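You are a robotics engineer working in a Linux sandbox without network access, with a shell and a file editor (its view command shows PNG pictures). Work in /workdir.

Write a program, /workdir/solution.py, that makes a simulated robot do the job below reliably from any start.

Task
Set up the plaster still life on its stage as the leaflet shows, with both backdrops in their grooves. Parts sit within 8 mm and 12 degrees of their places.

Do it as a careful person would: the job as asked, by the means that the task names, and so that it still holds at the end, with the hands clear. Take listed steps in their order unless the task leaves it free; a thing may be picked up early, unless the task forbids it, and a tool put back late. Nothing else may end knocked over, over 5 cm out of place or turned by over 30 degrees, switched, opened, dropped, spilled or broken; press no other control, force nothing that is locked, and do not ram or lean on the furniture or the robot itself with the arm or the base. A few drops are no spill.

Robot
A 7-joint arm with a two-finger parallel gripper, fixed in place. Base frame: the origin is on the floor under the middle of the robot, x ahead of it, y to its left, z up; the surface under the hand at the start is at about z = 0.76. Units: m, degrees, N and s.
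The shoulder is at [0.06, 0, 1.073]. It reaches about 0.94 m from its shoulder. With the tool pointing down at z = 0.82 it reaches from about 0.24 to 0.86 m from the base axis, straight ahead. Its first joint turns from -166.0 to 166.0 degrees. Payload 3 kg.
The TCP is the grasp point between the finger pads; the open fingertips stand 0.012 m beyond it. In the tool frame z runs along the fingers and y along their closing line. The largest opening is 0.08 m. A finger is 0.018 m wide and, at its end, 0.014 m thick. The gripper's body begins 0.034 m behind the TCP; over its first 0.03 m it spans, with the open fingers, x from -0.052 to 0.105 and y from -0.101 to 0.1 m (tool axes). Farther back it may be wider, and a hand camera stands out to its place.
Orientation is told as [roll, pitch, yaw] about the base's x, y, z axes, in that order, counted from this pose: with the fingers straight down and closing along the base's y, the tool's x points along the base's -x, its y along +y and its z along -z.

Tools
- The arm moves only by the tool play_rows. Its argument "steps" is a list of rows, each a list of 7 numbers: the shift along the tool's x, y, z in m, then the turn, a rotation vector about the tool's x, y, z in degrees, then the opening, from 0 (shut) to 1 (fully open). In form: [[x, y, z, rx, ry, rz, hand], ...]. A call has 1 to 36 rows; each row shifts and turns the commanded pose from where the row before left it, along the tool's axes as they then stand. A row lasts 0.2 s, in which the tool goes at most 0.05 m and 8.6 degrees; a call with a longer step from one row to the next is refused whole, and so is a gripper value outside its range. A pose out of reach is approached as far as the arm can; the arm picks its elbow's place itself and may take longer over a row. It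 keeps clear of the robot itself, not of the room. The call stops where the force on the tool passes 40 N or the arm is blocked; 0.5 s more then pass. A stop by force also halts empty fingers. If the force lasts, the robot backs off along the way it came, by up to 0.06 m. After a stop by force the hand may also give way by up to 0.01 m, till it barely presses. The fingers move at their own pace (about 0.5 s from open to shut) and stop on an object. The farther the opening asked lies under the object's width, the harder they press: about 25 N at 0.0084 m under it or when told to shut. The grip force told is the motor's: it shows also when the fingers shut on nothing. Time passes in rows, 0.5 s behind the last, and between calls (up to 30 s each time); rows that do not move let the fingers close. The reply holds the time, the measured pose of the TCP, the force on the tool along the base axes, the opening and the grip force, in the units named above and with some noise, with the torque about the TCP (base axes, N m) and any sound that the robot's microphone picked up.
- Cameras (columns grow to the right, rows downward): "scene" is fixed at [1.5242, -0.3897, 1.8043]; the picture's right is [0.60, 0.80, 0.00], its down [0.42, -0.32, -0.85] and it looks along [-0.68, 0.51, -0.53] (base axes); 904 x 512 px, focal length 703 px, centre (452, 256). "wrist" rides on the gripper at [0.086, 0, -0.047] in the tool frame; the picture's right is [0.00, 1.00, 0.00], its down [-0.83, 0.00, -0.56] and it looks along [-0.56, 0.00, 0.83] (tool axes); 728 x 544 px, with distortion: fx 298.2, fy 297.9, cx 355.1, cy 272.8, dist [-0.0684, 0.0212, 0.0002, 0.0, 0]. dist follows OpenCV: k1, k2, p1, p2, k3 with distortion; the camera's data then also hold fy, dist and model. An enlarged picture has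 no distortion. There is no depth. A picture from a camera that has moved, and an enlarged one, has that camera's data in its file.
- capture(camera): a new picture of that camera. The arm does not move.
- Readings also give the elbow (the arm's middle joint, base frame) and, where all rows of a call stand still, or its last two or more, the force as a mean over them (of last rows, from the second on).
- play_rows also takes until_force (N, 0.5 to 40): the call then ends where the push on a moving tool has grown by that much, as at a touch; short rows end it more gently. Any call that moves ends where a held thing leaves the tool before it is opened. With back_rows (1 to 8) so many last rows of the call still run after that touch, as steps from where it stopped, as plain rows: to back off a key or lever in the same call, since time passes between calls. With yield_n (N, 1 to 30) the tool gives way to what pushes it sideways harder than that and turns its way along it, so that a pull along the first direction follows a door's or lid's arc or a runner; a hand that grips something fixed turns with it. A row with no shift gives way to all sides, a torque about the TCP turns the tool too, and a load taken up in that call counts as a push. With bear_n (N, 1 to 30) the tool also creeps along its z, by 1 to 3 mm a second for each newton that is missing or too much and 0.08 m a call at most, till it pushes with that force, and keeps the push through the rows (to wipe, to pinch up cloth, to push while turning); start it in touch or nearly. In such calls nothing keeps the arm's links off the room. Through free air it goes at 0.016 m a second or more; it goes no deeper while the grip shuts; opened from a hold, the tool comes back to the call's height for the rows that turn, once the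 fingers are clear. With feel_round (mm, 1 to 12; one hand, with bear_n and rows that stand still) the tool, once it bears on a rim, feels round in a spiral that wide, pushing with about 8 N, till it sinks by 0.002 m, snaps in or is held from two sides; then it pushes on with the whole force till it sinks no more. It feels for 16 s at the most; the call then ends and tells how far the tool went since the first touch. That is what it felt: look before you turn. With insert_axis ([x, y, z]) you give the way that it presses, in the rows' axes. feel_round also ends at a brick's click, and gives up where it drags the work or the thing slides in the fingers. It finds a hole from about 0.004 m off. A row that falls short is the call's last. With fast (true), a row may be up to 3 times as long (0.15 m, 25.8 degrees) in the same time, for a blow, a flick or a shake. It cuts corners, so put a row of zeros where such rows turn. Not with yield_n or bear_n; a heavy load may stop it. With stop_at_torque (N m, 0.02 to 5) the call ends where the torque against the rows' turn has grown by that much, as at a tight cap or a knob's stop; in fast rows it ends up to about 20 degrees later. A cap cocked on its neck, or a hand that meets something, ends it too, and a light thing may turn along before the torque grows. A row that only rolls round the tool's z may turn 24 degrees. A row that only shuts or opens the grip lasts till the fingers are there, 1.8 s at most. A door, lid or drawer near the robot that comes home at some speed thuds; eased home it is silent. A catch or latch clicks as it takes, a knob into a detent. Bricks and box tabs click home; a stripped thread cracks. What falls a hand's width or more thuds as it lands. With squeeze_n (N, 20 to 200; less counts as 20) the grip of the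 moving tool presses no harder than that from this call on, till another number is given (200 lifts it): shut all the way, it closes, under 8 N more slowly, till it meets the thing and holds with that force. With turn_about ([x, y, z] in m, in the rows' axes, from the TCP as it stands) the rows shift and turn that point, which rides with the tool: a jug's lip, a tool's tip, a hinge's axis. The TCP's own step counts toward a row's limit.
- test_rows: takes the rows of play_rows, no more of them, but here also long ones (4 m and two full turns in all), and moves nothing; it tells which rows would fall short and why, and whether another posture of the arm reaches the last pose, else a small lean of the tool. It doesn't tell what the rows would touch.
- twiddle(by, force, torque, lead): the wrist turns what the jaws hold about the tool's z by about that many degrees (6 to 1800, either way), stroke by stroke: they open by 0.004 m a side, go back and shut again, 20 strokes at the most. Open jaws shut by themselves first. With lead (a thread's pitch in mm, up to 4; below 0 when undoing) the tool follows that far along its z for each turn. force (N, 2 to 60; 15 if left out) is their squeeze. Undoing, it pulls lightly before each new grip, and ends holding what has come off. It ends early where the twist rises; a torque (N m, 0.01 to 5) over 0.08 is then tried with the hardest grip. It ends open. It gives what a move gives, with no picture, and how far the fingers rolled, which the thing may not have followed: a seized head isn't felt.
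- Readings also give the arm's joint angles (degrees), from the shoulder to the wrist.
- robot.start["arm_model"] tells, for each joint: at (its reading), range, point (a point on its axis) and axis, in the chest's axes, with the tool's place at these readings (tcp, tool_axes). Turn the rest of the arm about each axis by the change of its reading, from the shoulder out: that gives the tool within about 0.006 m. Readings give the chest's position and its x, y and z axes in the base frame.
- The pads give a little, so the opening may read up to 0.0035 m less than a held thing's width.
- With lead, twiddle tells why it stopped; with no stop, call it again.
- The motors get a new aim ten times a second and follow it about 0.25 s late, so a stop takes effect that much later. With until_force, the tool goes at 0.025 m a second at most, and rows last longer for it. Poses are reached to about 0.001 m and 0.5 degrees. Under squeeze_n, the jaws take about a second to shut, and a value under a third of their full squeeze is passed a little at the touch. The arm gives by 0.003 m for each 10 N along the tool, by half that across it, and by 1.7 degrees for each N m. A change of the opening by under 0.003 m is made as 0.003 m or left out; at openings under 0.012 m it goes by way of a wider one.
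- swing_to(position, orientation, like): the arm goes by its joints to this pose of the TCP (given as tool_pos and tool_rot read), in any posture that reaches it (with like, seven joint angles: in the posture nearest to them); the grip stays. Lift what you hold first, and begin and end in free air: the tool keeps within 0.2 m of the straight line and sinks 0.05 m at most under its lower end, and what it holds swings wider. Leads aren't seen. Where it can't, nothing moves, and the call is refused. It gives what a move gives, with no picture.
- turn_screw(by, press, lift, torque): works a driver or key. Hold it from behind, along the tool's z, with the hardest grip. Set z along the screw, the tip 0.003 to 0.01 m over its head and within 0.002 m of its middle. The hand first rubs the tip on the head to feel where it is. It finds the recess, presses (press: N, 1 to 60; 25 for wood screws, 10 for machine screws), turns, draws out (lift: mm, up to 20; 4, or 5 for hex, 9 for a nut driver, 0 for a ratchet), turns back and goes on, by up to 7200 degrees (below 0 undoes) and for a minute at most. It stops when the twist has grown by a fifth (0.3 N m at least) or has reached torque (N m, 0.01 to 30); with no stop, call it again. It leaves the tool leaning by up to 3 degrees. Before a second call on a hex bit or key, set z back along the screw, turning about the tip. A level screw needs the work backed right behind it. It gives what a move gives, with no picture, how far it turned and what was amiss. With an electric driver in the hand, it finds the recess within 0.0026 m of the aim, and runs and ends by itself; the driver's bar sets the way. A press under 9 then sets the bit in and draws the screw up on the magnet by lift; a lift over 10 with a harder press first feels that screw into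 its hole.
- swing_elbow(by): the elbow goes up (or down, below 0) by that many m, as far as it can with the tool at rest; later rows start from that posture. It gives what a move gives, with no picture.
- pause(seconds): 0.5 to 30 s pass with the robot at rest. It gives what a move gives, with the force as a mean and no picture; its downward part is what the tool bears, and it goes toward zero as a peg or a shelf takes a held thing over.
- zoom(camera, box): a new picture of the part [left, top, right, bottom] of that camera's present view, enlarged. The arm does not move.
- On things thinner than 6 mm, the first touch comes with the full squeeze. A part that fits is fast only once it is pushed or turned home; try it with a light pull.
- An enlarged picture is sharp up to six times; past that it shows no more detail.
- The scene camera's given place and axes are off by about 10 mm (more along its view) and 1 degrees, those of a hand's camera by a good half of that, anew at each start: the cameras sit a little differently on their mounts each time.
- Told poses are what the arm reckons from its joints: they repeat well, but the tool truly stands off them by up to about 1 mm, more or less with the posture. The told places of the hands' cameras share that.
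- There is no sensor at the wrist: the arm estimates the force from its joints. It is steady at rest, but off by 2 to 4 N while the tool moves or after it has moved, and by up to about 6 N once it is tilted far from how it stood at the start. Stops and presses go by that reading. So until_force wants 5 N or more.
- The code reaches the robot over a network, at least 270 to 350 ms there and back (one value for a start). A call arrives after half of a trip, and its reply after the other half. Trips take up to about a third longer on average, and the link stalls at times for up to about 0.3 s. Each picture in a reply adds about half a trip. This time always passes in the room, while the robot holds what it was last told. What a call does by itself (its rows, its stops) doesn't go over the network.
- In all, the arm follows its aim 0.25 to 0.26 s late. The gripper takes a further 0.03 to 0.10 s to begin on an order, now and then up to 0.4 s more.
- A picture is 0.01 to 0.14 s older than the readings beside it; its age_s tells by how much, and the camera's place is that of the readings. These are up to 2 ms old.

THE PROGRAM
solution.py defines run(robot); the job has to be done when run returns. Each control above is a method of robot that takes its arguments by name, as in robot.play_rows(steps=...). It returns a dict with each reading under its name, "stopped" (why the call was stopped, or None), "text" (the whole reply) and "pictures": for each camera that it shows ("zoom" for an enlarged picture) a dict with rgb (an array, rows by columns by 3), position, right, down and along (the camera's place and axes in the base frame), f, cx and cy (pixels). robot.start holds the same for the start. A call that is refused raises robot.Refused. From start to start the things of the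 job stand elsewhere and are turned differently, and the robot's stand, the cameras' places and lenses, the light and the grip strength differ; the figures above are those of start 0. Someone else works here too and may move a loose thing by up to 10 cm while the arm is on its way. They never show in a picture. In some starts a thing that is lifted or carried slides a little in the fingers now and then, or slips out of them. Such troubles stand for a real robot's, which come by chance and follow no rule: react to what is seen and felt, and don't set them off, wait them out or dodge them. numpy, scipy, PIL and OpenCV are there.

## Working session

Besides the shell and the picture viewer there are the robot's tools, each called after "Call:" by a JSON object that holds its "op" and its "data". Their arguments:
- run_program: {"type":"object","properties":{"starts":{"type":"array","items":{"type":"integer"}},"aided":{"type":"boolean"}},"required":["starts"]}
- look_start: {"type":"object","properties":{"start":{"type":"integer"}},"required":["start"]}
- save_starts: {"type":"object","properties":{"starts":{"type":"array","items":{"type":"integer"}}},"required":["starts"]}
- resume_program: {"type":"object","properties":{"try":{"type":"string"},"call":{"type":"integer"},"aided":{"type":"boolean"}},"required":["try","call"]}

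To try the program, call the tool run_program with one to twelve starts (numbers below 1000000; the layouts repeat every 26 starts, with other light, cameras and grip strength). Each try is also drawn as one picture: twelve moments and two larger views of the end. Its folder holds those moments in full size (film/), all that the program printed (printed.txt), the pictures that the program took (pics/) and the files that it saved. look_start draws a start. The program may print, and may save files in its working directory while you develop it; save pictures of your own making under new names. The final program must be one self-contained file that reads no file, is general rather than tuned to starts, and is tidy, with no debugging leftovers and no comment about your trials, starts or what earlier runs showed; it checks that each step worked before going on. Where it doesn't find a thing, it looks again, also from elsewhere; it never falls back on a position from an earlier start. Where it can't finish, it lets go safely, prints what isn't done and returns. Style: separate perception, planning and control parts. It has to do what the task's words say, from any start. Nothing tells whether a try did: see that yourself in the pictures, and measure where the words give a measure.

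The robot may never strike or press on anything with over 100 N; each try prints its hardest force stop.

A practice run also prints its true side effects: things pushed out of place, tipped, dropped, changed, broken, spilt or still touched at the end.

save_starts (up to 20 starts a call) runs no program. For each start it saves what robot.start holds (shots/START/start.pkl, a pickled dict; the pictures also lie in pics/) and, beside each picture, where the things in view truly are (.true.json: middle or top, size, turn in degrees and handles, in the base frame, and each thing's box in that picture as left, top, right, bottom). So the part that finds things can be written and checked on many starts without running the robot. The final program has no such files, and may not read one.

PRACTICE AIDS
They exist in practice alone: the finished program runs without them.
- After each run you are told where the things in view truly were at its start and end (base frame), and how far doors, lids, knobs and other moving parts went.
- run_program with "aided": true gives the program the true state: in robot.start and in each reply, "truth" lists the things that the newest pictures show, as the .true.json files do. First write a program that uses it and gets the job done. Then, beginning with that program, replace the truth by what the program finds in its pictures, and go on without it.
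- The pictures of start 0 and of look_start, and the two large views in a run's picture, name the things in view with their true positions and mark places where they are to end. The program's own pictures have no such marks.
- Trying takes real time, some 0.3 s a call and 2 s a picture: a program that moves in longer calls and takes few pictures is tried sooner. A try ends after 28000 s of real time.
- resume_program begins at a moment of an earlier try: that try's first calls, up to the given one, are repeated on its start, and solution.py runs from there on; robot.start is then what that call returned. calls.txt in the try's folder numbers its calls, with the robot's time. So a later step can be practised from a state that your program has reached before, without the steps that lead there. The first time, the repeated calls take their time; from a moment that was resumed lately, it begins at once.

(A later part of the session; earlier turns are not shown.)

```bash
cd /workdir; ls; ls src dev runs | head -150; wc -l src/*.py
```

```text
dev
pics
runs
shots
solution.py
src
src_013b
src_014
src_016
start0
dev:
a.txt
b.txt
b_base.py
b_base2.py
b_bd.py
b_lik.py
b_loose.py
b_one.py
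b_rank.py
b_seat.py
b_spots.py
b_st.py
base2.txt
basic.py
bench.py
chk.py
collect.py
colp.py
colp2.py
cols.pkl
cols.py
d1.py
data.py
draw.py
e1.py
e2.py
e3.py
e4.py
ed.py
hand.png
handview.py
head.py
k.py
k_old.py
leaf.png
lg.py
m1.py
mk.sh
o0.txt
o1.txt
p1.py
p2.py
pics.py
q1.py
q2.py
q3.py
q4.py
s.png
s_seat.py
scenes0.png
scenes18.png
scenes9.png
seat.txt
sheet.py
show.py
slides.py
st.pkl
st.py
stage_mean.npy
stage_rect.png
t.py
t13.py
t_cal.py
t_model.py
t_over.py
t_parts.py
t_place.py
t_wish.py
tr.py
truth.py
w.py
wrap.py
wrap_ins.py
x.sh
x1.py
x2.py
x3.py

runs:
002_start1
004_start10
005_start17
006_start7
007_start0
007_start1
007_start11
007_start2
007_start21
007_start22
007_start23
007_start25
007_start3
007_start4
007_start6
007_start8
008_start18
009_start18
009_start5
010_start22
010_start4
010_start8
011_start14
011_start9
012_start10
012_start14
012_start22
013_start0
013_start1
013_start11
013_start13
013_start15
013_start18
013_start2
013_start21
013_start3
013_start5
013_start6
013_start7
014_start0
014_start14
014_start3
015_start0
015_start14
015_start3
016_start1
016_start14
016_start3
016_start4
017_start11
017_start13
017_start18
017_start19
017_start2
017_start21
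017_start23
017_start5
017_start6
017_start7
017_start8
017_start9
018_start13
018_start9
019_start13
019_start18
019_start9

src:
10_geometry.py
15_things.py
   113 src/10_geometry.py
   137 src/15_things.py
   314 src/20_vision.py
   352 src/30_finding.py
    74 src/40_kinematics.py
   167 src/45_room.py
    70 src/50_grasps.py
   338 src/55_planner.py
   104 src/57_routes.py
   162 src/60_arm.py
   281 src/70_lookout.py
   347 src/80_job.py
  2459 total
```

```bash
cd /workdir; cat src/80_job.py
```

```text
# ======================================================================================
# Control: handling the things
# ======================================================================================

CARRY_HOVER = 0.045
BESIDE_GROOVE = 0.008
GROOVE_TRIES = (0.0, 0.002, -0.002, 0.004, -0.004)

# How far a corner is pressed on, and drawn to either side, to find a groove that it has missed.
SWEEPS = ((0.0015, 0.004), (0.0025, 0.0065))


class Hands:
    """Takes things, carries them, sets them down and pushes them."""

    def __init__(self, mover, planner, lookout):
        self.arm, self.mover, self.planner, self.lookout, self.scene = mover.arm, mover, planner, lookout, mover.scene

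    def check_base(self, T):
        """Makes sure of the stage or the cast board if the pose is on it; tells whether it was where it had been."""
        return all(self.lookout.confirm(base) for base in BASES if self.scene.is_over(base, T))

    def take(self, name, plan):
        """Goes above a thing, checks that it is still there, grips it, checks the grip and lifts it."""
        grasp, grip = plan.grasp, inverse(plan.pick.place) @ plan.pick.tool
        self.arm.set_opening(grasp.span + 2 * FINGER_ROOM)
        self.mover.go(plan.pick, HOVER)
        if not (self.lookout.confirm(name) if name in PARTS else self.check_base(plan.pick.place)):
            raise Setback(f"the {name} is not where it was")
        alike = self.scene.poses[name] @ SYMMETRIES[name]
        tool = alike[np.argmin(pose_gap(alike, plan.pick.place)[1])] @ grip
        self.mover.slide(shifted(tool, 0.045 * way_out(tool)))
        self.mover.slide(tool)
        self.arm.settle(tool)
        off = inverse(self.arm.tool) @ tool
        self.arm.set_opening(0.0)
        trace("grip", name, self.arm.opening, grasp.width, self.arm.force)
        if abs(self.arm.opening - grasp.width) > 0.006 or self.arm.opening < 0.002:
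            self.scene.doubted.add(name)
            raise Setback(f"the fingers did not close on the {name} as expected")
        self.scene.held = Held(name, pose(None, off[:3, 3] * [1, 0, 1]) @ inverse(grasp.tool), grasp)
        del self.scene.poses[name]
        self.arm.move([shifted(self.arm.tool, 0.016 * UP), shifted(self.arm.tool, CARRY_HOVER * UP)], [0.004, SLOW])

    def holds(self):
        return self.scene.held is not None and self.arm.opening > max(0.002, 0.4 * self.scene.held.grasp.width)

    def check_hold(self):
        if not self.holds():
            raise Setback(f"the {self.scene.held.name} slipped out of the fingers")

    def release(self, T):
        """Lets go of the held thing, which should be at this pose."""
        name, _, grasp = self.scene.held
        self.scene.held = None
        self.scene.put(name, T)
        self.arm.set_opening(max(self.arm.opening, grasp.span) + 2 * RELEASE_ROOM)
        self.mover.rise(HOVER)

    def anchored(self, T):
        """A function that gives this pose anew when the stage or the cast board under it has been measured anew."""
        for base in BASES:
            if self.scene.is_over(base, T):
                local = inverse(self.scene.poses[base]) @ T
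                return lambda: self.scene.poses[base] @ local
        return lambda: T

    def carry_to(self, target):
        """Brings the held thing above its target, checking that on the way; gives the tool's pose at the target."""
        name, held, grasp = self.scene.held
        grasp = grasp._replace(tool=inverse(held))
        for _ in range(3):
            around = self.planner.surroundings()
            stance = self.planner.stance(name, only(target()), grasp, RELEASE_ROOM, around, q_now=self.arm.joints)
            if stance is None:
                raise Setback(f"the {name} can't be set down as it is held")
            trace("carry", stance.cost, tilt_of(stance.tool), stance.joints[3])
            grip = inverse(stance.place) @ stance.tool
            for stop_above in (True, False):
                self.mover.go(stance._replace(tool=target() @ grip), CARRY_HOVER, stop_above)
                self.check_hold()
                arrived = pose_gap(target() @ grip, self.arm.tool)[0] < CARRY_HOVER + 0.005
                if not self.check_base(target()):
                    break
                if arrived:
                    return target() @ grip
        raise Setback(f"the place for the {name} could not be made sure of")

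    def set_down(self, target):
        """Lowers the held part till it stands on something, and lets go."""
        name = self.scene.held.name
        tool = self.carry_to(target)
        self.mover.slide(shifted(tool, 0.035 * UP), 0.004)
        self.arm.settle(shifted(tool, 0.035 * UP))
        touched = self.arm.lower(tool[2, 3], 0.009)
        trace("set down", (self.arm.tool - tool)[:3, 3] * 1000, self.arm.force, touched)
        self.check_hold()
        if not touched:
            self.scene.doubted.update({RESTS_ON.get(name)} & set(self.scene.poses))
            raise Setback(f"there was nothing to set the {name} on")
        self.release(target())

    def insert(self, slot):
        """Sets the held backdrop into a groove, and lets go.

        One corner goes in first and is slid to the groove's end; then the other one is swung down."""
        name = self.scene.held.name
        for attempt, aside in enumerate(GROOVE_TRIES):
            seated = shifted(self.carry_to(slot), aside * slot()[:3, 1])
            along, tipped = self.planner.lead_in(slot(), seated, self.arm.joints)
            short = shifted(tipped, -(1 + attempt / 4) * RUN_UP * along)
            top = self.touch_beside(slot(), short)
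            if top is not None and self.dip(shifted(short, top * UP), slot()[:3, 1]):
                over = OVERRUN * along + (top - BITE) * UP
                self.arm.move([shifted(tipped, over), shifted(seated, over)], 0.003)
                floor = shifted(seated, OVERRUN / 2 * along + (top - GROOVE_DEPTH) * UP)
                self.arm.follow([floor, shifted(floor, -0.003 * UP)], CREEP, until_force=TOUCH_FORCE)
                trace("down", (inverse(slot()) @ self.arm.tool - inverse(slot()) @ floor)[:3, 3] * 1000, self.arm.force)
                self.check_hold()
                return self.release(slot())
            self.arm.move([shifted(self.arm.tool, (seated[2, 3] + CARRY_HOVER - self.arm.tool[2, 3]) * UP)], SLOW)
        raise Setback(f"the {name} did not go into its groove")

    def touch_beside(self, slot, tool):
        """Touches down next to a groove; gives how far above the pose the tool then is, or None."""
        base = self.scene.poses["stage" if self.scene.is_over("stage", slot) else "board"]
        inward = slot[:3, 1] * np.sign((base - slot)[:3, 3] @ slot[:3, 1])
        self.mover.slide(shifted(tool, BESIDE_GROOVE * inward + (CARRY_HOVER - 0.005) * UP), 0.004)
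        touched = self.arm.lower(tool[2, 3] + GROOVE_DEPTH, 0.015)
        self.check_hold()
        trace("beside", (self.arm.tool - tool)[2, 3] * 1000, touched)
        return (self.arm.tool - tool)[2, 3] if touched else None

    def dip(self, mouth, across):
        """Given the tool's pose with a corner at a groove's mouth: tells whether that could be lowered into it."""
        above, inside = shifted(mouth, 0.003 * UP), shifted(mouth, -BITE * UP)
        self.arm.move([shifted(self.arm.tool, 0.003 * UP), above], 0.004)
        self.arm.settle(above, 0.0004)
        for sweep in (*SWEEPS, None):
            self.arm.follow([inside], CREEP, until_force=TOUCH_FORCE)
            trace("dip", (self.arm.tool - mouth)[:3, 3] @ across * 1000, (self.arm.tool - mouth)[2, 3] * 1000, self.arm.force)
            self.check_hold()
            if self.arm.tool[2, 3] < inside[2, 3] + 0.002:
                return True
            if sweep:
                press, width = sweep
                self.arm.follow([shifted(mouth, side * width * across - press * UP) for side in (0, 1, -1, 0)], CREEP)
        return False

    def put(self, T):
        """Puts the held thing at this pose."""
        (self.insert if self.scene.held.name in BACKDROPS else self.set_down)(self.anchored(T))

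    def shove(self, push, force):
        """Lowers the fingertips beside a thing, pushes it, and draws back and up."""
        self.mover.slide(push.tool)
        self.arm.follow([push.end], 0.003, until_force=force)
        back = shifted(self.arm.tool, 0.006 * unit((push.tool - push.end)[:3, 3]))
        self.arm.move([back, shifted(back, HOVER * UP)], SLOW)

    def let_go(self):
        """After a setback: puts aside what the hand still holds, opens it and draws it up."""
        if self.holds():
            try:
                self.put_back()
            except Setback as setback:
                print(f"Setback: {setback}.")
        if self.scene.held:
            name, held, _ = self.scene.held
            if self.holds():
                self.arm.lower(TABLE + 0.06, 0.05)
            T = self.arm.tool @ held
            self.release(pose(turn(UP, yaw_of(T)), np.append(T[:2, 3], BOARD_TOP + HALF_HEIGHT[name])))
            self.scene.doubted.add(name)
        else:
            if self.arm.hand == 0 and self.arm.opening > 0.002:
                self.arm.set_opening(self.arm.opening + 2 * FINGER_ROOM)
            if self.arm.tool[2, 3] < VIEWING_FLOOR + 0.03:
                self.mover.rise(HOVER)

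    def put_back(self):
        name, held, grasp = self.scene.held
        self.mover.rise(0.03)
        rests = self.planner.rests(name)
        stance = self.planner.stance(name, rests, grasp._replace(tool=inverse(held)), RELEASE_ROOM, self.planner.surroundings())
        if stance is None and name in LYING:
            rests = self.planner.lying_rests(name)
            stance = self.planner.stance(name, rests, grasp._replace(tool=inverse(held)), RELEASE_ROOM, self.planner.surroundings())
        if stance is None:
            raise Setback(f"there is no place to put the {name} aside")
        self.put(stance.place)


# ======================================================================================
# The job
# ======================================================================================

PLACE_DISTANCE, PLACE_ANGLE = 0.006, 9.0
STAGE_ALLOWANCE = 0.045
MOST_STEPS, MOST_SETBACKS = 36, 8


class Job:
    """Sets up the still life, step by step as the leaflet shows."""

    def __init__(self, robot):
        kinematics = Kinematics(robot.start)
        self.scene, self.arm = Scene(), Arm(robot)
        self.planner = Planner(kinematics, self.scene)
        self.mover = Mover(self.arm, Navigator(kinematics, self.scene))
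        self.lookout = Lookout(Eyes(robot, self.arm), self.mover)
        self.hands = Hands(self.mover, self.planner, self.lookout)
        self.stage_judged_at, self.stage_pushed_by = None, np.zeros(3)

    def in_place(self, name):
        """Whether a thing was in its place when it was last seen."""
        if name not in self.scene.poses or "stage" not in self.scene.poses:
            return False
        distance, angle = misplacement(name, self.scene.poses[name], self.scene.goal(name))
        if name in BACKDROPS:
            return distance < 0.004 and angle < 1.0
        return distance < PLACE_DISTANCE and angle < PLACE_ANGLE

    def to_do(self):
        return [name for name in PLACES if not self.in_place(name) or name in self.scene.doubted]

    def run(self):
        """Works till all is seen to be in place, or till it has no more tries."""
        self.lookout.survey()
        setbacks = 0
        for _ in range(MOST_STEPS):
            try:
                if self.to_do():
                    self.step(self.to_do()[0])
                if not self.to_do():
                    self.lookout.inspect()
                if not self.to_do():
                    return
            except Setback as setback:
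                print(f"Setback: {setback}.")
                self.hands.let_go()
                setbacks += 1
                if setbacks > MOST_SETBACKS:
                    return

    def step(self, name):
        """One move toward a thing's being in its place."""
        trace("STEP", name)
        for other in PLACES:
            may_be_covered = other in PARTS and any(self.scene.slot_of(plate) is None for plate in BACKDROPS)
            if not self.scene.knows(other) and not may_be_covered:
                self.lookout.examine(other)
        self.bring_stage_near()
        if self.in_place(name):
            return
        stranded = self.planner.stranded_by(name, self.to_do())
        if stranded:
            return self.move(stranded, Planner.way_aside)
        if name != "cube" or not self.cube_is_pushable():
            self.move(name, Planner.way_to_stage)
        if name == "cube" and self.cube_is_pushable():
            self.push_cube()

    def move(self, name, way, depth=0):
        """Moves a thing by a way of the planner's, or first what hinders that; and checks where it ends."""
        self.arm.set_opening(FULL_OPENING)
        self.lookout.examine(name)
        plan = way(self.planner, name, self.arm.joints)
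        if plan is None:
            hindrance = self.planner.hindrance(name, way) if depth < 2 else None
            trace("hindrance", name, hindrance)
            if hindrance is None:
                raise Setback(f"there is no way to move the {name}")
            return self.move(hindrance, Planner.way_aside, depth + 1)
        trace("plan", name, self.scene.is_over("stage", plan.target), plan.cost, plan.grasp.tool[:3, 3] * 1000,
              tilt_of(plan.pick.tool), plan.pick.joints[3], angle_between(plan.target[:3, 2], UP))
        target = self.hands.anchored(plan.target)
        self.hands.take(name, plan)
        self.hands.put(target())
        self.arm.set_opening(FULL_OPENING)
        self.lookout.examine(name)
        trace("placed", name, misplacement(name, self.scene.poses[name], target()))

    def bring_stage_near(self):
        """Pushes the stage toward the robot if the steps to come would be out of easy reach."""
        start = self.scene.poses["stage"]
        if self.stage_judged_at is not None and pose_gap(start, self.stage_judged_at)[0] < 0.008:
            return
        wish = self.planner.stage_wish(self.to_do(), STAGE_ALLOWANCE - np.linalg.norm(self.stage_pushed_by))
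        trace("wish", wish)
        for _ in range(0 if wish is None else 6):
            before = self.scene.poses["stage"]
            rest = wish - (before - start)[:3, 3]
            push = self.planner.stage_push(rest) if rest @ unit(wish) > 0.006 else None
            if push is None or push.tool is None:
                break
            trace("stage push", push.cost, (push.end - push.tool)[:3, 3] * 1000, tilt_of(push.tool), push.joints[3])
            self.arm.set_opening(push.opening)
            self.mover.go(push, HOVER)
            if not self.hands.check_base(before):
                return self.bring_stage_near()
            self.hands.shove(push, 25.0)
            self.lookout.search_base("stage")
            self.stage_pushed_by += (self.scene.poses["stage"] - before)[:3, 3]
            if pose_gap(self.scene.poses["stage"], before)[0] < 0.002:
                break
        self.stage_judged_at = self.scene.poses["stage"]

    def cube_is_pushable(self):
        """Whether the cube stands on the stage, in line before its square."""
        goal, cube = self.scene.goal("cube"), self.scene.poses["cube"]
        side, short, height = apply(inverse(goal), cube[:3, 3])
        return (-0.11 < short < -0.002 and abs(side) < 0.005 - 0.3 * short and abs(height) < 0.006
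                and misplacement("cube", cube, goal)[1] < 25 and self.planner.room_at("cube", np.array([cube, goal])).min() > 0)

    def push_cube(self):
        """Slides the cube into the corner between the backdrops, where the hand has no room to hold it."""
        self.arm.set_opening(FULL_OPENING)
        for _ in range(4):
            goal, cube = self.scene.goal("cube"), self.scene.poses["cube"]
            if pose_gap(cube, goal)[0] > 0.03:
                goal = shifted(goal, -0.018 * goal[:3, 1])
            push = self.planner.cube_push(cube, goal, self.arm.joints)
            if not np.isfinite(push.cost):
                raise Setback("the cube can't be pushed to its place")
            self.mover.go(push, HOVER)
            if not (self.hands.check_base(goal) and self.lookout.confirm("cube")):
                raise Setback("the cube is not where it was")
            self.hands.shove(push, GUARD_FORCE)
            self.scene.put("cube", goal)
            self.lookout.examine("cube")
            trace("pushed", (inverse(self.scene.goal("cube")) @ self.scene.poses["cube"])[:3, 3] * 1000)
            if not self.cube_is_pushable():
                return


def run(robot):
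    job = Job(robot)
    try:
        job.run()
    except (Setback, Impasse) as reason:
        print(f"Gave up: {reason}.")
        with suppress(Setback, Impasse):
            job.hands.let_go()
    print("Not done: " + ", ".join(job.to_do()) + "." if job.to_do() else "The still life is set up.")
```

```bash
cd /workdir; cat dev/head.py dev/wrap.py dev/x.sh; cat src/10_geometry.py src/15_things.py
```

```text
import numpy as np, cv2, time, pickle, json
from collections import namedtuple
from contextlib import suppress
from copy import deepcopy
from functools import lru_cache
from itertools import product
from scipy import ndimage
from scipy.sparse import csr_matrix
from scipy.spatial import ConvexHull
from scipy.spatial.transform import Rotation, Slerp
def trace(*a): pass


import inspect as _inspect, traceback as _tb
_LOG=[]; _STATE={'t':0,'calls':0}
def _fmt(x):
    if isinstance(x,np.ndarray): return np.array2string(x,precision=3 if np.abs(x).max()<1.5 else 1,suppress_small=True,separator=',').replace(' ','')
    if isinstance(x,(float,np.floating)): return '%.3g'%x
    if isinstance(x,tuple): return '('+','.join(map(_fmt,x))+')'
    return str(x)[:90]
def trace(*a): _STATE['f'].write('%4d %4.0fs '%(_STATE['calls'],_STATE['t'])+' '.join(map(_fmt,a))+'\n'); _STATE['f'].flush()
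class _Proxy:
    def __init__(s,r): s.r=r; s.start=r.start; s.Refused=r.Refused
    def __getattr__(s,n):
        def call(**kw):
            rep=getattr(s.r,n)(**kw); _STATE['calls']+=1; _STATE['t']=rep.get('time_s',_STATE['t']); job=_STATE['job']
            if n in('capture','zoom'):
                _LOG.append(dict(call=_STATE['calls'],who=[f.function for f in _inspect.stack(0)[1:7]],tool=job.arm.tool,opening=job.arm.opening,truth=rep.get('truth'),
                    poses=dict(job.scene.poses),held=job.scene.held and tuple(job.scene.held)[:2],doubted=set(job.scene.doubted),camera=dict(job.lookout.camera.__dict__)))
            elif rep.get('stopped') and 'as much as was asked' not in rep['stopped']: trace('STOP',rep['stopped'])
            return rep
        return call
_Job=Job; _run=run
class Job(_Job):
    def __init__(s,robot): _STATE['job']=s; super().__init__(robot)
_print=print
def print(*a): _print(*a); trace('PRINT',*a)
def run(robot):
    _STATE['f']=open('trace.txt','w'); t0=time.time()
    try: _run(_Proxy(robot))
    except Exception: _STATE['f'].write(_tb.format_exc()); raise
    finally:
        trace('real',time.time()-t0,'cpu',time.process_time()); pickle.dump((_LOG,_STATE['job'].scene.bare),open('log.pkl','wb'))
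cd /workdir; sh dev/mk.sh; cat dev/k.py dev/$1 > solution.py


# ======================================================================================
# Geometry
# ======================================================================================

UP = np.array([0.0, 0.0, 1.0])
EX, EY, EZ = np.eye(3)


def unit(v):
    v = np.asarray(v, float)
    return v / np.maximum(np.linalg.norm(v, axis=-1, keepdims=True), 1e-12)


def turn(axis, degrees):
    """Rotation matrix (or a stack of them) about an axis."""
    angle = np.radians(np.asarray(degrees, float))[..., None]
    return Rotation.from_rotvec(unit(axis) * angle).as_matrix()


def rotation_vector(R):
    """The axis times the angle (radians) of a rotation matrix, or of each of a stack; for turns short of a half."""
    axis = (R - np.swapaxes(R, -1, -2))[..., [2, 0, 1], [1, 2, 0]] / 2
    cos = (np.trace(R, axis1=-2, axis2=-1)[..., None] - 1) / 2
    return unit(axis) * np.arctan2(np.linalg.norm(axis, axis=-1, keepdims=True), cos)


def pose(rotation=None, position=(0.0, 0.0, 0.0)):
    """4 x 4 pose (or a stack of them)."""
    rotation = np.eye(3) if rotation is None else np.asarray(rotation, float)
    position = np.asarray(position, float)
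    T = np.zeros(np.broadcast_shapes(rotation.shape[:-2], position.shape[:-1]) + (4, 4))
    T[..., :3, :3], T[..., :3, 3], T[..., 3, 3] = rotation, position, 1.0
    return T


def flat_pose(x, y, z, yaw=0.0):
    return pose(turn(UP, yaw), (x, y, z))


def inverse(T):
    Rt = np.swapaxes(T[..., :3, :3], -1, -2)
    return pose(Rt, -(Rt @ T[..., :3, 3:])[..., 0])


def apply(T, points):
    """Points (n, 3), or one point, carried by a pose or by each of a stack of poses."""
    points = np.asarray(points, float)
    if points.ndim == 1:
        return T[..., :3, :3] @ points + T[..., :3, 3]
    return points @ np.swapaxes(T[..., :3, :3], -1, -2) + T[..., None, :3, 3]


def shifted(T, shift):
    """The pose moved by a vector given in base axes."""
    return pose(T[..., :3, :3], T[..., :3, 3] + shift)


def turned_about(T, point, rotation):
    """The pose turned about a point by a rotation given in base axes."""
    return pose(rotation, point - rotation @ point) @ T


def nudge(six):
    """Small pose from a shift and a rotation vector."""
    return pose(Rotation.from_rotvec(six[3:]).as_matrix(), six[:3])


def yaw_of(T):
    return np.degrees(np.arctan2(T[..., 1, 0], T[..., 0, 0]))


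def wrapped(degrees, period=360.0):
    return (degrees + period / 2) % period - period / 2


def angle_between(a, b):
    return np.degrees(np.arccos(np.clip(np.sum(unit(a) * unit(b), -1), -1, 1)))


def pose_gap(A, B):
    """Distance (m) and angle (degrees) between two poses."""
    cos = (np.sum(A[..., :3, :3] * B[..., :3, :3], (-1, -2)) - 1) / 2
    return (np.linalg.norm(A[..., :3, 3] - B[..., :3, 3], axis=-1),
            np.degrees(np.arccos(np.clip(cos, -1, 1))))


def between(A, B, step, step_degrees):
    """Poses on the straight way from A (left out) to B, no farther apart than the steps."""
    distance, angle = pose_gap(A, B)
    n = max(1, int(np.ceil(max(distance / step, angle / step_degrees))))
    share = np.arange(1, n + 1)[:, None] / n
    spin = Rotation.from_matrix(A[:3, :3].T @ B[:3, :3]).as_rotvec()
    return pose(A[:3, :3] @ Rotation.from_rotvec(share * spin).as_matrix(),
                A[:3, 3] + share * (B[:3, 3] - A[:3, 3]))


def axes_from_z(z, x_hint):
    """Rotation with this z axis and its x axis as near to the hint as can be."""
    z = unit(z)
    y = unit(np.cross(z, x_hint))
    return np.stack([np.cross(y, z), y, np.broadcast_to(z, y.shape)], -1)


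def ring(radius, z, n):
    a = np.arange(n) * 2 * np.pi / n
    return np.stack([radius * np.cos(a), radius * np.sin(a), np.full(n, z)], -1)


def grid(*ranges):
    """All combinations of the given values, one to a row."""
    return np.stack(np.meshgrid(*ranges, indexing="ij"), -1).reshape(-1, len(ranges)).astype(float)


# ======================================================================================
# The shapes of the hand and of the things (m)
# ======================================================================================

CORNERS = grid([-1, 1], [-1, 1], [-1, 1])


class Blocks:
    """A set of boxes, each given by its pose and its half sizes."""

    def __init__(self, poses=(), halves=()):
        self.poses, self.halves = np.reshape(poses, (-1, 4, 4)), np.reshape(halves, (-1, 3))

    def __add__(self, other):
        return Blocks(np.concatenate([self.poses, other.poses]), np.concatenate([self.halves, other.halves]))

    def __getitem__(self, which):
        return Blocks(self.poses[which], self.halves[which])

    def moved(self, T):
        return Blocks(T @ self.poses, self.halves)

    def corners(self):
        return apply(self.poses, CORNERS * self.halves[:, None]).reshape(-1, 3)

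    def distance(self, points):
        """From each point to the nearest box; negative inside one."""
        columns = np.reshape(points, (-1, 3)).T.astype(np.float32)
        nearest = np.ones(columns.shape[1], np.float32)
        for T, half in zip(inverse(self.poses).astype(np.float32), self.halves.astype(np.float32)):
            out = np.abs(T[:3, :3] @ columns + T[:3, 3:]) - half[:, None]
            nearest = np.minimum(nearest, np.sqrt((np.maximum(out, 0) ** 2).sum(0)) + np.minimum(out.max(0), 0))
        return nearest.reshape(np.shape(points)[:-1])

    def crossed(self, eye, points):
        """Whether the line of sight to each point passes through a box."""
        columns = (np.reshape(points, (-1, 3)) - eye).T.astype(np.float32)
        hit = np.zeros(columns.shape[1], bool)
        for T, half in zip(inverse(self.poses), self.halves):
            start, way = apply(T, eye), T[:3, :3].astype(np.float32) @ columns + 1e-12
            a, b = ((limit - start).astype(np.float32)[:, None] / way for limit in (-half, half))
            enter, leave = np.minimum(a, b).max(0), np.maximum(a, b).min(0)
            hit |= (enter < leave) & (enter < 0.995) & (leave > 0)
        return hit.reshape(np.shape(points)[:-1])


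def span(x, y, z):
    """The box between these limits, given in mm."""
    limits = np.sort(np.array([x, y, z], float), 1) / 1000
    return Blocks(pose(None, limits.mean(1)), np.diff(limits)[:, 0] / 2)


def slanted(axis, degrees, middle, half):
    """A turned box, given in mm."""
    return Blocks(pose(turn(axis, degrees), np.array(middle) / 1000), np.array(half) / 1000)


FULL_OPENING = 0.08
CAMERA_PLACE = np.array([0.086, 0.0, -0.047])
FINGER_BLOCKS = 6
BLOCKS_IN_VIEW = 7


def hand_blocks(opening):
    """The hand in the tool frame: fingers first, then its body, its camera and the wrist."""
    blocks = Blocks()
    for side in (1, -1):
        pad = opening * 500
        blocks += span((-9, 9), (side * pad, side * (pad + 14.5)), (-7, 12))
        blocks += slanted(EX, side * 31, (0, side * (pad + 15), -15), (10, 5.5, 13))
        blocks += span((-10.5, 10.5), (side * (pad + 10), side * (pad + 26.5)), (-34, -24))
    return (blocks + span((-19, 19), (-101, 101), (-62, -34)) + span((-23, 23), (-101, 106), (-112, -62))
            + span((-53, -19), (-17, 17), (-80, -43)) + slanted(EY, -34, (92, 0, -62), (14, 14, 18))
            + slanted(EY, -21, (55, 0, -83), (36, 6, 6)) + span((-42, 42), (-90, 46), (-160, -104)))


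def rectangle(half_x, half_y, z=0.0):
    return np.array([[half_x, half_y, z], [-half_x, half_y, z], [-half_x, -half_y, z], [half_x, -half_y, z]])


TABLE = 0.76

# The frames of the stage and of the cast board lie in the middle of their tops.
STAGE = span((-120, 120), (-85, 85), (-18, 0))
BOARD = span((-160, 160), (-95, 95), (-16, 0))
STAGE_TOP = TABLE + 0.018
BOARD_TOP = TABLE + 0.016
BASES = {"stage": STAGE, "board": BOARD}
GROOVE_DEPTH = 0.012
GROOVE_HALF_WIDTH = 0.0023
GROOVE_END_PLAY = 0.0007
LINE_HALF_WIDTH = 0.0007
BOARD_POCKET = np.array([0.12, -0.047, 0.0])
MARKS = {"cube": flat_pose(-0.0481, 0.0229, 0, 30), "tube": flat_pose(0.0621, 0.0289, 0),
         "prism": flat_pose(0.012, -0.0442, 0)}

# The leaflet's frame lies in the middle of its foot; the sheet leans back along y.
LEAFLET_LEAN = 28.0
LEAFLET_SHEET = slanted(EX, -LEAFLET_LEAN, turn(EX, -LEAFLET_LEAN) @ [0, 1, 148.5], (210, 1, 148.5))
LEAFLET = slanted(EX, -LEAFLET_LEAN, turn(EX, -LEAFLET_LEAN) @ [0, 20, 148.5], (210, 20, 148.5))

# A backdrop's frame lies in its middle, with x along its width and z along its height.
Backdrop = namedtuple("Backdrop", "half material on_stage on_board")
BACKDROPS = {
    "wide backdrop": Backdrop(np.array([0.1, 0.002, 0.07]), "grey",
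                              flat_pose(0.0081, 0.0749, 0.058), flat_pose(-0.045, 0.076, 0.058)),
    "narrow backdrop": Backdrop(np.array([0.065, 0.002, 0.07]), "navy",
                                flat_pose(-0.108, 0.0009, 0.058, 90), flat_pose(0.078, 0.038, 0.058)),
}

# A plaster part's frame lies half way up its axis, z.
BALL_RADIUS = 0.022
BORE_RADIUS = 0.013
VERTICES = {
    "cube": CORNERS * 0.024,
    "tube": np.vstack([ring(0.021, 0.034, 32), ring(0.021, -0.034, 32)]),
    "cone": np.vstack([ring(0.022, -0.04, 32), [[0, 0, 0.04]]]),
    "ball": np.vstack([ring(BALL_RADIUS * np.cos(a), BALL_RADIUS * np.sin(a), 16)
                       for a in np.radians(np.arange(-90, 91, 22.5))]),
    "prism": np.vstack([ring(0.024, 0.026, 6), ring(0.024, -0.026, 6)]),
}
PARTS = tuple(VERTICES)
HALF_HEIGHT = {**{name: v[:, 2].max() for name, v in VERTICES.items()},
               **{name: backdrop.half[2] for name, backdrop in BACKDROPS.items()}}

# Where each thing belongs in the stage's frame, in the order of the leaflet's steps.
PLACES = {
    **{name: backdrop.on_stage for name, backdrop in BACKDROPS.items()},
    "cube": shifted(MARKS["cube"], 0.024 * UP),
    "tube": shifted(MARKS["tube"], 0.034 * UP),
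    "cone": shifted(MARKS["cube"], 0.088 * UP),
    "ball": shifted(MARKS["tube"], (0.068 + np.sqrt(BALL_RADIUS ** 2 - BORE_RADIUS ** 2)) * UP),
    "prism": shifted(MARKS["prism"], 0.026 * UP),
}
RESTS_ON = {"cone": "cube", "ball": "tube"}
```

```bash
cd /workdir; cat src/45_room.py src/50_grasps.py
```

```text
# ======================================================================================
# Planning: room to move
# ======================================================================================

FAR = 0.04


class Shape:
    """A body for clearance checks: boxes that fill it, and points along its edges."""

    def __init__(self, blocks=Blocks(), points=()):
        self.blocks, self.points = blocks, np.reshape(points, (-1, 3))

    def __add__(self, other):
        return Shape(self.blocks + other.blocks, np.vstack([self.points, other.points]))

    def moved(self, T):
        return Shape(self.blocks.moved(T), apply(T, self.points))

    def near(self, centre, radius):
        """What there is of this body within a sphere."""
        local = np.abs(apply(inverse(self.blocks.poses), centre)) - self.blocks.halves
        return Shape(self.blocks[np.linalg.norm(np.maximum(local, 0), axis=1) < radius],
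                     self.points[np.linalg.norm(self.points - centre, axis=1) < radius])

    def clearance(self, T, world):
        """The gap to the world with this body at each of the poses; FAR at the most."""
        low, high = self.points.min(0) - FAR, self.points.max(0) + FAR
        gaps = [np.zeros(0)]
        for first in range(0, len(T), 50):
            poses = T[first:first + 50]
            points = apply(poses, self.points)
            centre = points.mean((0, 1))
            near = world.near(centre, np.sqrt(((points - centre) ** 2 @ np.ones(3)).max()) + FAR)
            local = apply(inverse(poses), near.points)
            inside = (local > low) & (local < high)
            inside = inside[..., 0] & inside[..., 1] & inside[..., 2]
            gap = np.full(inside.shape, FAR)
            gap[inside] = self.blocks.distance(local[inside])
            gaps.append(np.minimum(gap.min(1, initial=FAR), near.blocks.distance(points).min(1)))
        return np.concatenate(gaps)


def edge_points(vertices):
    points = np.vstack([vertices, Outline(None, 0.008).add_solid(vertices).rows[:, :3]])
    return points[np.unique(np.round(points / 0.005), axis=0, return_index=True)[1]]


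def boxy_shape(blocks):
    return Shape(blocks, np.vstack([edge_points(corners) for corners in blocks.corners().reshape(-1, 8, 3)]))


@lru_cache(64)
def hand_shape(opening):
    blocks = hand_blocks(opening)
    return Shape(blocks, blocks.corners())


PART_CORES = {"cube": span((-24, 24), (-24, 24), (-24, 24)), "tube": span((-16, 16), (-16, 16), (-34, 34)),
              "cone": span((-9, 9), (-9, 9), (-40, 0)), "ball": span((-14, 14), (-14, 14), (-14, 14)),
              "prism": span((-15, 15), (-18, 18), (-26, 26))}
SHAPES = {"stage": boxy_shape(STAGE), "board": boxy_shape(BOARD), "leaflet": boxy_shape(LEAFLET),
          **{name: boxy_shape(Blocks(np.eye(4), backdrop.half)) for name, backdrop in BACKDROPS.items()},
          **{name: Shape(PART_CORES[name], edge_points(VERTICES[name])) for name in PARTS}}
SCREENS = {**{name: SHAPES[name].blocks for name in ("leaflet", "cube", *BACKDROPS)},
           "tube": span((-20, 20), (-20, 20), (-34, 34)), "ball": span((-19, 19), (-19, 19), (-19, 19)),
           "cone": span((-17, 17), (-17, 17), (-40, -10)) + span((-9, 9), (-9, 9), (-10, 28)),
           "prism": span((-21, 21), (-21, 21), (-26, 26))}
TABLE_TOP = Shape(span((-3000, 3000), (-3000, 3000), (0, TABLE * 1000)))
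UNSEEN = TABLE_TOP.moved(pose(None, 0.27 * UP))
ARM_RADIUS = 0.062


def arm_clearance(kinematics, q, world):
    """The gap between the world and the wrist and forearm, for joint angles (n, 7)."""
    T, joints, _ = kinematics.forward(q)
    elbow, wrist = joints[:, 3], joints[:, 5]
    centres = [apply(T, [0, 0, -0.2]), apply(T, [0, 0, -0.24])]
    centres = np.stack(centres + [wrist + share * (elbow - wrist) for share in (0, 0.15, 0.3, 0.5)], 1)
    return world.blocks.distance(centres).min(1) - ARM_RADIUS


Held = namedtuple("Held", "name pose grasp")
TABLE_STEPS = np.arange(-1.1, 1.1, 0.02)
TABLE_CELLS = grid(TABLE_STEPS, TABLE_STEPS, [TABLE])


class Scene:
    """Where the things were last seen, which of those places are in doubt, and where the table has shown bare."""

    def __init__(self):
        self.poses, self.doubted, self.held = {}, set(), None
        self.bare = np.zeros(len(TABLE_CELLS), bool)

    def knows(self, name):
        return name in self.poses and name not in self.doubted

    def put(self, name, T):
        """Notes a thing's pose. A round part that leans gets a level y axis."""
        leans = name in ("tube", "cone") and abs(T[2, 2]) < 0.99
        self.poses[name] = pose(axes_from_z(T[:3, 2], UP), T[:3, 3]) if leans else T
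        self.doubted.discard(name)

    def goal(self, name):
        return self.poses["stage"] @ PLACES[name]

    def slots(self, name):
        """A backdrop's pose in its groove in the stage, and in the cast board."""
        return self.goal(name), self.poses["board"] @ BACKDROPS[name].on_board

    def slot_of(self, name):
        """The groove that a backdrop stands at, or None."""
        for slot in self.slots(name):
            distance, angle = misplacement(name, self.poses[name], slot)
            if distance < 0.03 and angle < 7:
                return slot
        return None

    def staged(self, name):
        """The pose, squared up, of a part that stands upright on the stage or on the part meant for it; or None."""
        alike = self.poses[name] @ SYMMETRIES[name]
        T = alike[np.argmax(alike[:, 2, 2])]
        for z in (self.goal(name)[2, 3], STAGE_TOP + HALF_HEIGHT[name]):
            if self.is_over("stage", T) and angle_between(T[:3, 2], UP) < 12 and abs(T[2, 3] - z) < 0.01:
                return flat_pose(T[0, 3], T[1, 3], z, yaw_of(T))
        return None

    def world(self, without=()):
        """All that is in the way. Till the leaflet is found, something as tall may stand anywhere."""
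        ground = TABLE_TOP if "leaflet" in self.poses else UNSEEN
        return sum((SHAPES[name].moved(T) for name, T in self.poses.items() if name not in without), ground)

    def solids(self, without=()):
        """The boxes of the table and of the things that are known to be where they were."""
        return self.world((*without, *self.doubted)).blocks

    def screens(self, without=()):
        """The boxes that may hide other things."""
        return sum((SCREENS[name].moved(self.poses[name]) for name in SCREENS
                    if self.knows(name) and name not in without), Blocks())

    def is_over(self, base, T):
        return np.all(np.abs(apply(inverse(self.poses[base]), T[:3, 3])[:2]) < BASES[base].halves[0, :2])

    def riders(self, base):
        """The things that stand on the stage, or on the cast board."""
        return [name for name in PLACES if name in self.poses and self.is_over(base, self.poses[name])]

    def move_base(self, base, T):
        shift = T @ inverse(self.poses[base])
        self.poses.update({name: shift @ self.poses[name] for name in self.riders(base)})
        self.put(base, T)

    def table_margin(self, points):
        """How far inside the table's edges the points lie."""
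        patches = ndimage.binary_opening(self.bare.reshape(len(TABLE_STEPS), -1), np.ones((3, 3)))
        edges = ConvexHull(TABLE_CELLS[patches.ravel(), :2]).equations
        return -(points[..., :2] @ edges[:, :2].T + edges[:, 2]).max(-1)

    def clutter(self):
        """Whatever else may stand on the table: posts where it has never shown bare."""
        cells = TABLE_CELLS[~self.bare]
        cells = cells[self.table_margin(cells) > 0.02]
        cells = cells[self.world().blocks[1:].distance(cells + 0.015 * UP) > 0.035]
        return Shape(points=[cells + height * UP for height in (0.01, 0.035, 0.06, 0.085)])


# ======================================================================================
# Planning: grasps
# ======================================================================================

DOWN = np.diag([-1.0, 1.0, -1.0])

# A grasp is the tool's pose in the thing's frame. Its pads touch where the thing is `width` thick;
# `span` is the most room that the thing takes up between the fingers.
Grasp = namedtuple("Grasp", "tool width span cost")

# Held this far from its end, a backdrop does not turn in the fingers when that end touches down.
BEST_LEVER = 0.042


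def pinch(point, tilt, back=0.0, spin=0.0):
    """The tool closing along y on a point, from above but tilted about y, and drawn back a little."""
    return pose(turn(UP, spin) @ turn(EY, tilt) @ DOWN, point) @ pose(None, (0, 0, -back))


def cone_width(height):
    return 0.022 - 0.55 * height


def make_grasps():
    slants = [(tilt, back) for tilt in range(-70, 71, 10) for back in ((0.0, 0.005) if abs(tilt) > 30 else (0.0,))]
    grasps = {
        "cube": [Grasp(pinch((0, 0, 0), tilt, back), 0.048, 0.048, 40 * back)
                 for tilt in range(-40, 41, 10) for back in (0.002, 0.008, 0.014)],
        "tube": [Grasp(pinch((0, 0, z), tilt, back), 0.042, 0.042, cost + 200 * back)
                 for tilt, back in slants for z, cost in ((0.008, 0.0), (0.018, 0.3), (0.027, 1.2))],
        "prism": [Grasp(pinch((0, 0, z), tilt, back, spin), width, width, cost + extra + 200 * back)
                  for tilt, back in slants for z, cost in ((0.003, 0.0), (0.011, 0.3), (0.019, 1.2))
                  for spin, width, extra in ((0, 0.0416, 0.0), (90, 0.048, 1.5))],
        "cone": [Grasp(pinch((0, 0, z), tilt, back), cone_width(z - 0.011), cone_width(z - 0.016), cost + 60 * back)
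                 for tilt in range(-100, 101, 10) for z, cost in ((-0.016, 0.3), (-0.004, 0.0), (0.012, 0.6))
                 for back in ((0.0, 0.007) if abs(tilt) > 40 else (0.0,))],
        "ball": [Grasp(pinch((0, 0, 0), 0, back), 0.044, 0.044, cost) for back, cost in ((0.002, 0.0), (0.006, 1.5))],
    }
    for name, backdrop in BACKDROPS.items():
        half_x, half_y, half_z = backdrop.half
        grasps[name] = [Grasp(pinch((x, 0, half_z - depth), tilt), 2 * half_y, 0.014,
                              45 * abs(half_x - abs(x) - BEST_LEVER) + cost)
                        for x in np.linspace(-1, 1, 9) * (half_x - 0.016) for tilt in range(-50, 51, 10)
                        for depth, cost in ((0.027, 0.0), (0.018, 0.5), (0.011, 1.5))]
    return {name: sorted(each, key=lambda g: g.cost + 4 * g.tool[2, 2]) for name, each in grasps.items()}


def make_symmetries():
    """The turns that leave each thing looking the same."""
    def spins(step):
        return turn(UP, np.arange(0, 360, step))

    def with_flips(rotations):
        return np.concatenate([rotations, rotations @ turn(EX, 180)])

    leans = [turn(EX, a) @ turn(EY, b) for a in (-20, 0, 20) for b in range(-45, 46, 15)]
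    rotations = {"cube": Rotation.create_group("O").as_matrix(), "tube": with_flips(spins(10)), "cone": spins(10),
                 "ball": np.concatenate([spins(10) @ lean for lean in leans]), "prism": with_flips(spins(60)),
                 **{name: with_flips(spins(180)) for name in BACKDROPS}}
    return {name: pose(R) for name, R in rotations.items()}


GRASPS = make_grasps()
SYMMETRIES = make_symmetries()

# Let go leaning by no more than this (degrees), a part settles on its foot.
SAFE_LEAN = {"tube": 18.0, "cone": 33.0, "prism": 20.0}
LYING = {"tube": turn(EY, 90), "cone": turn(EY, 105.4), "prism": turn(EY, 90) @ turn(UP, 30)}
```

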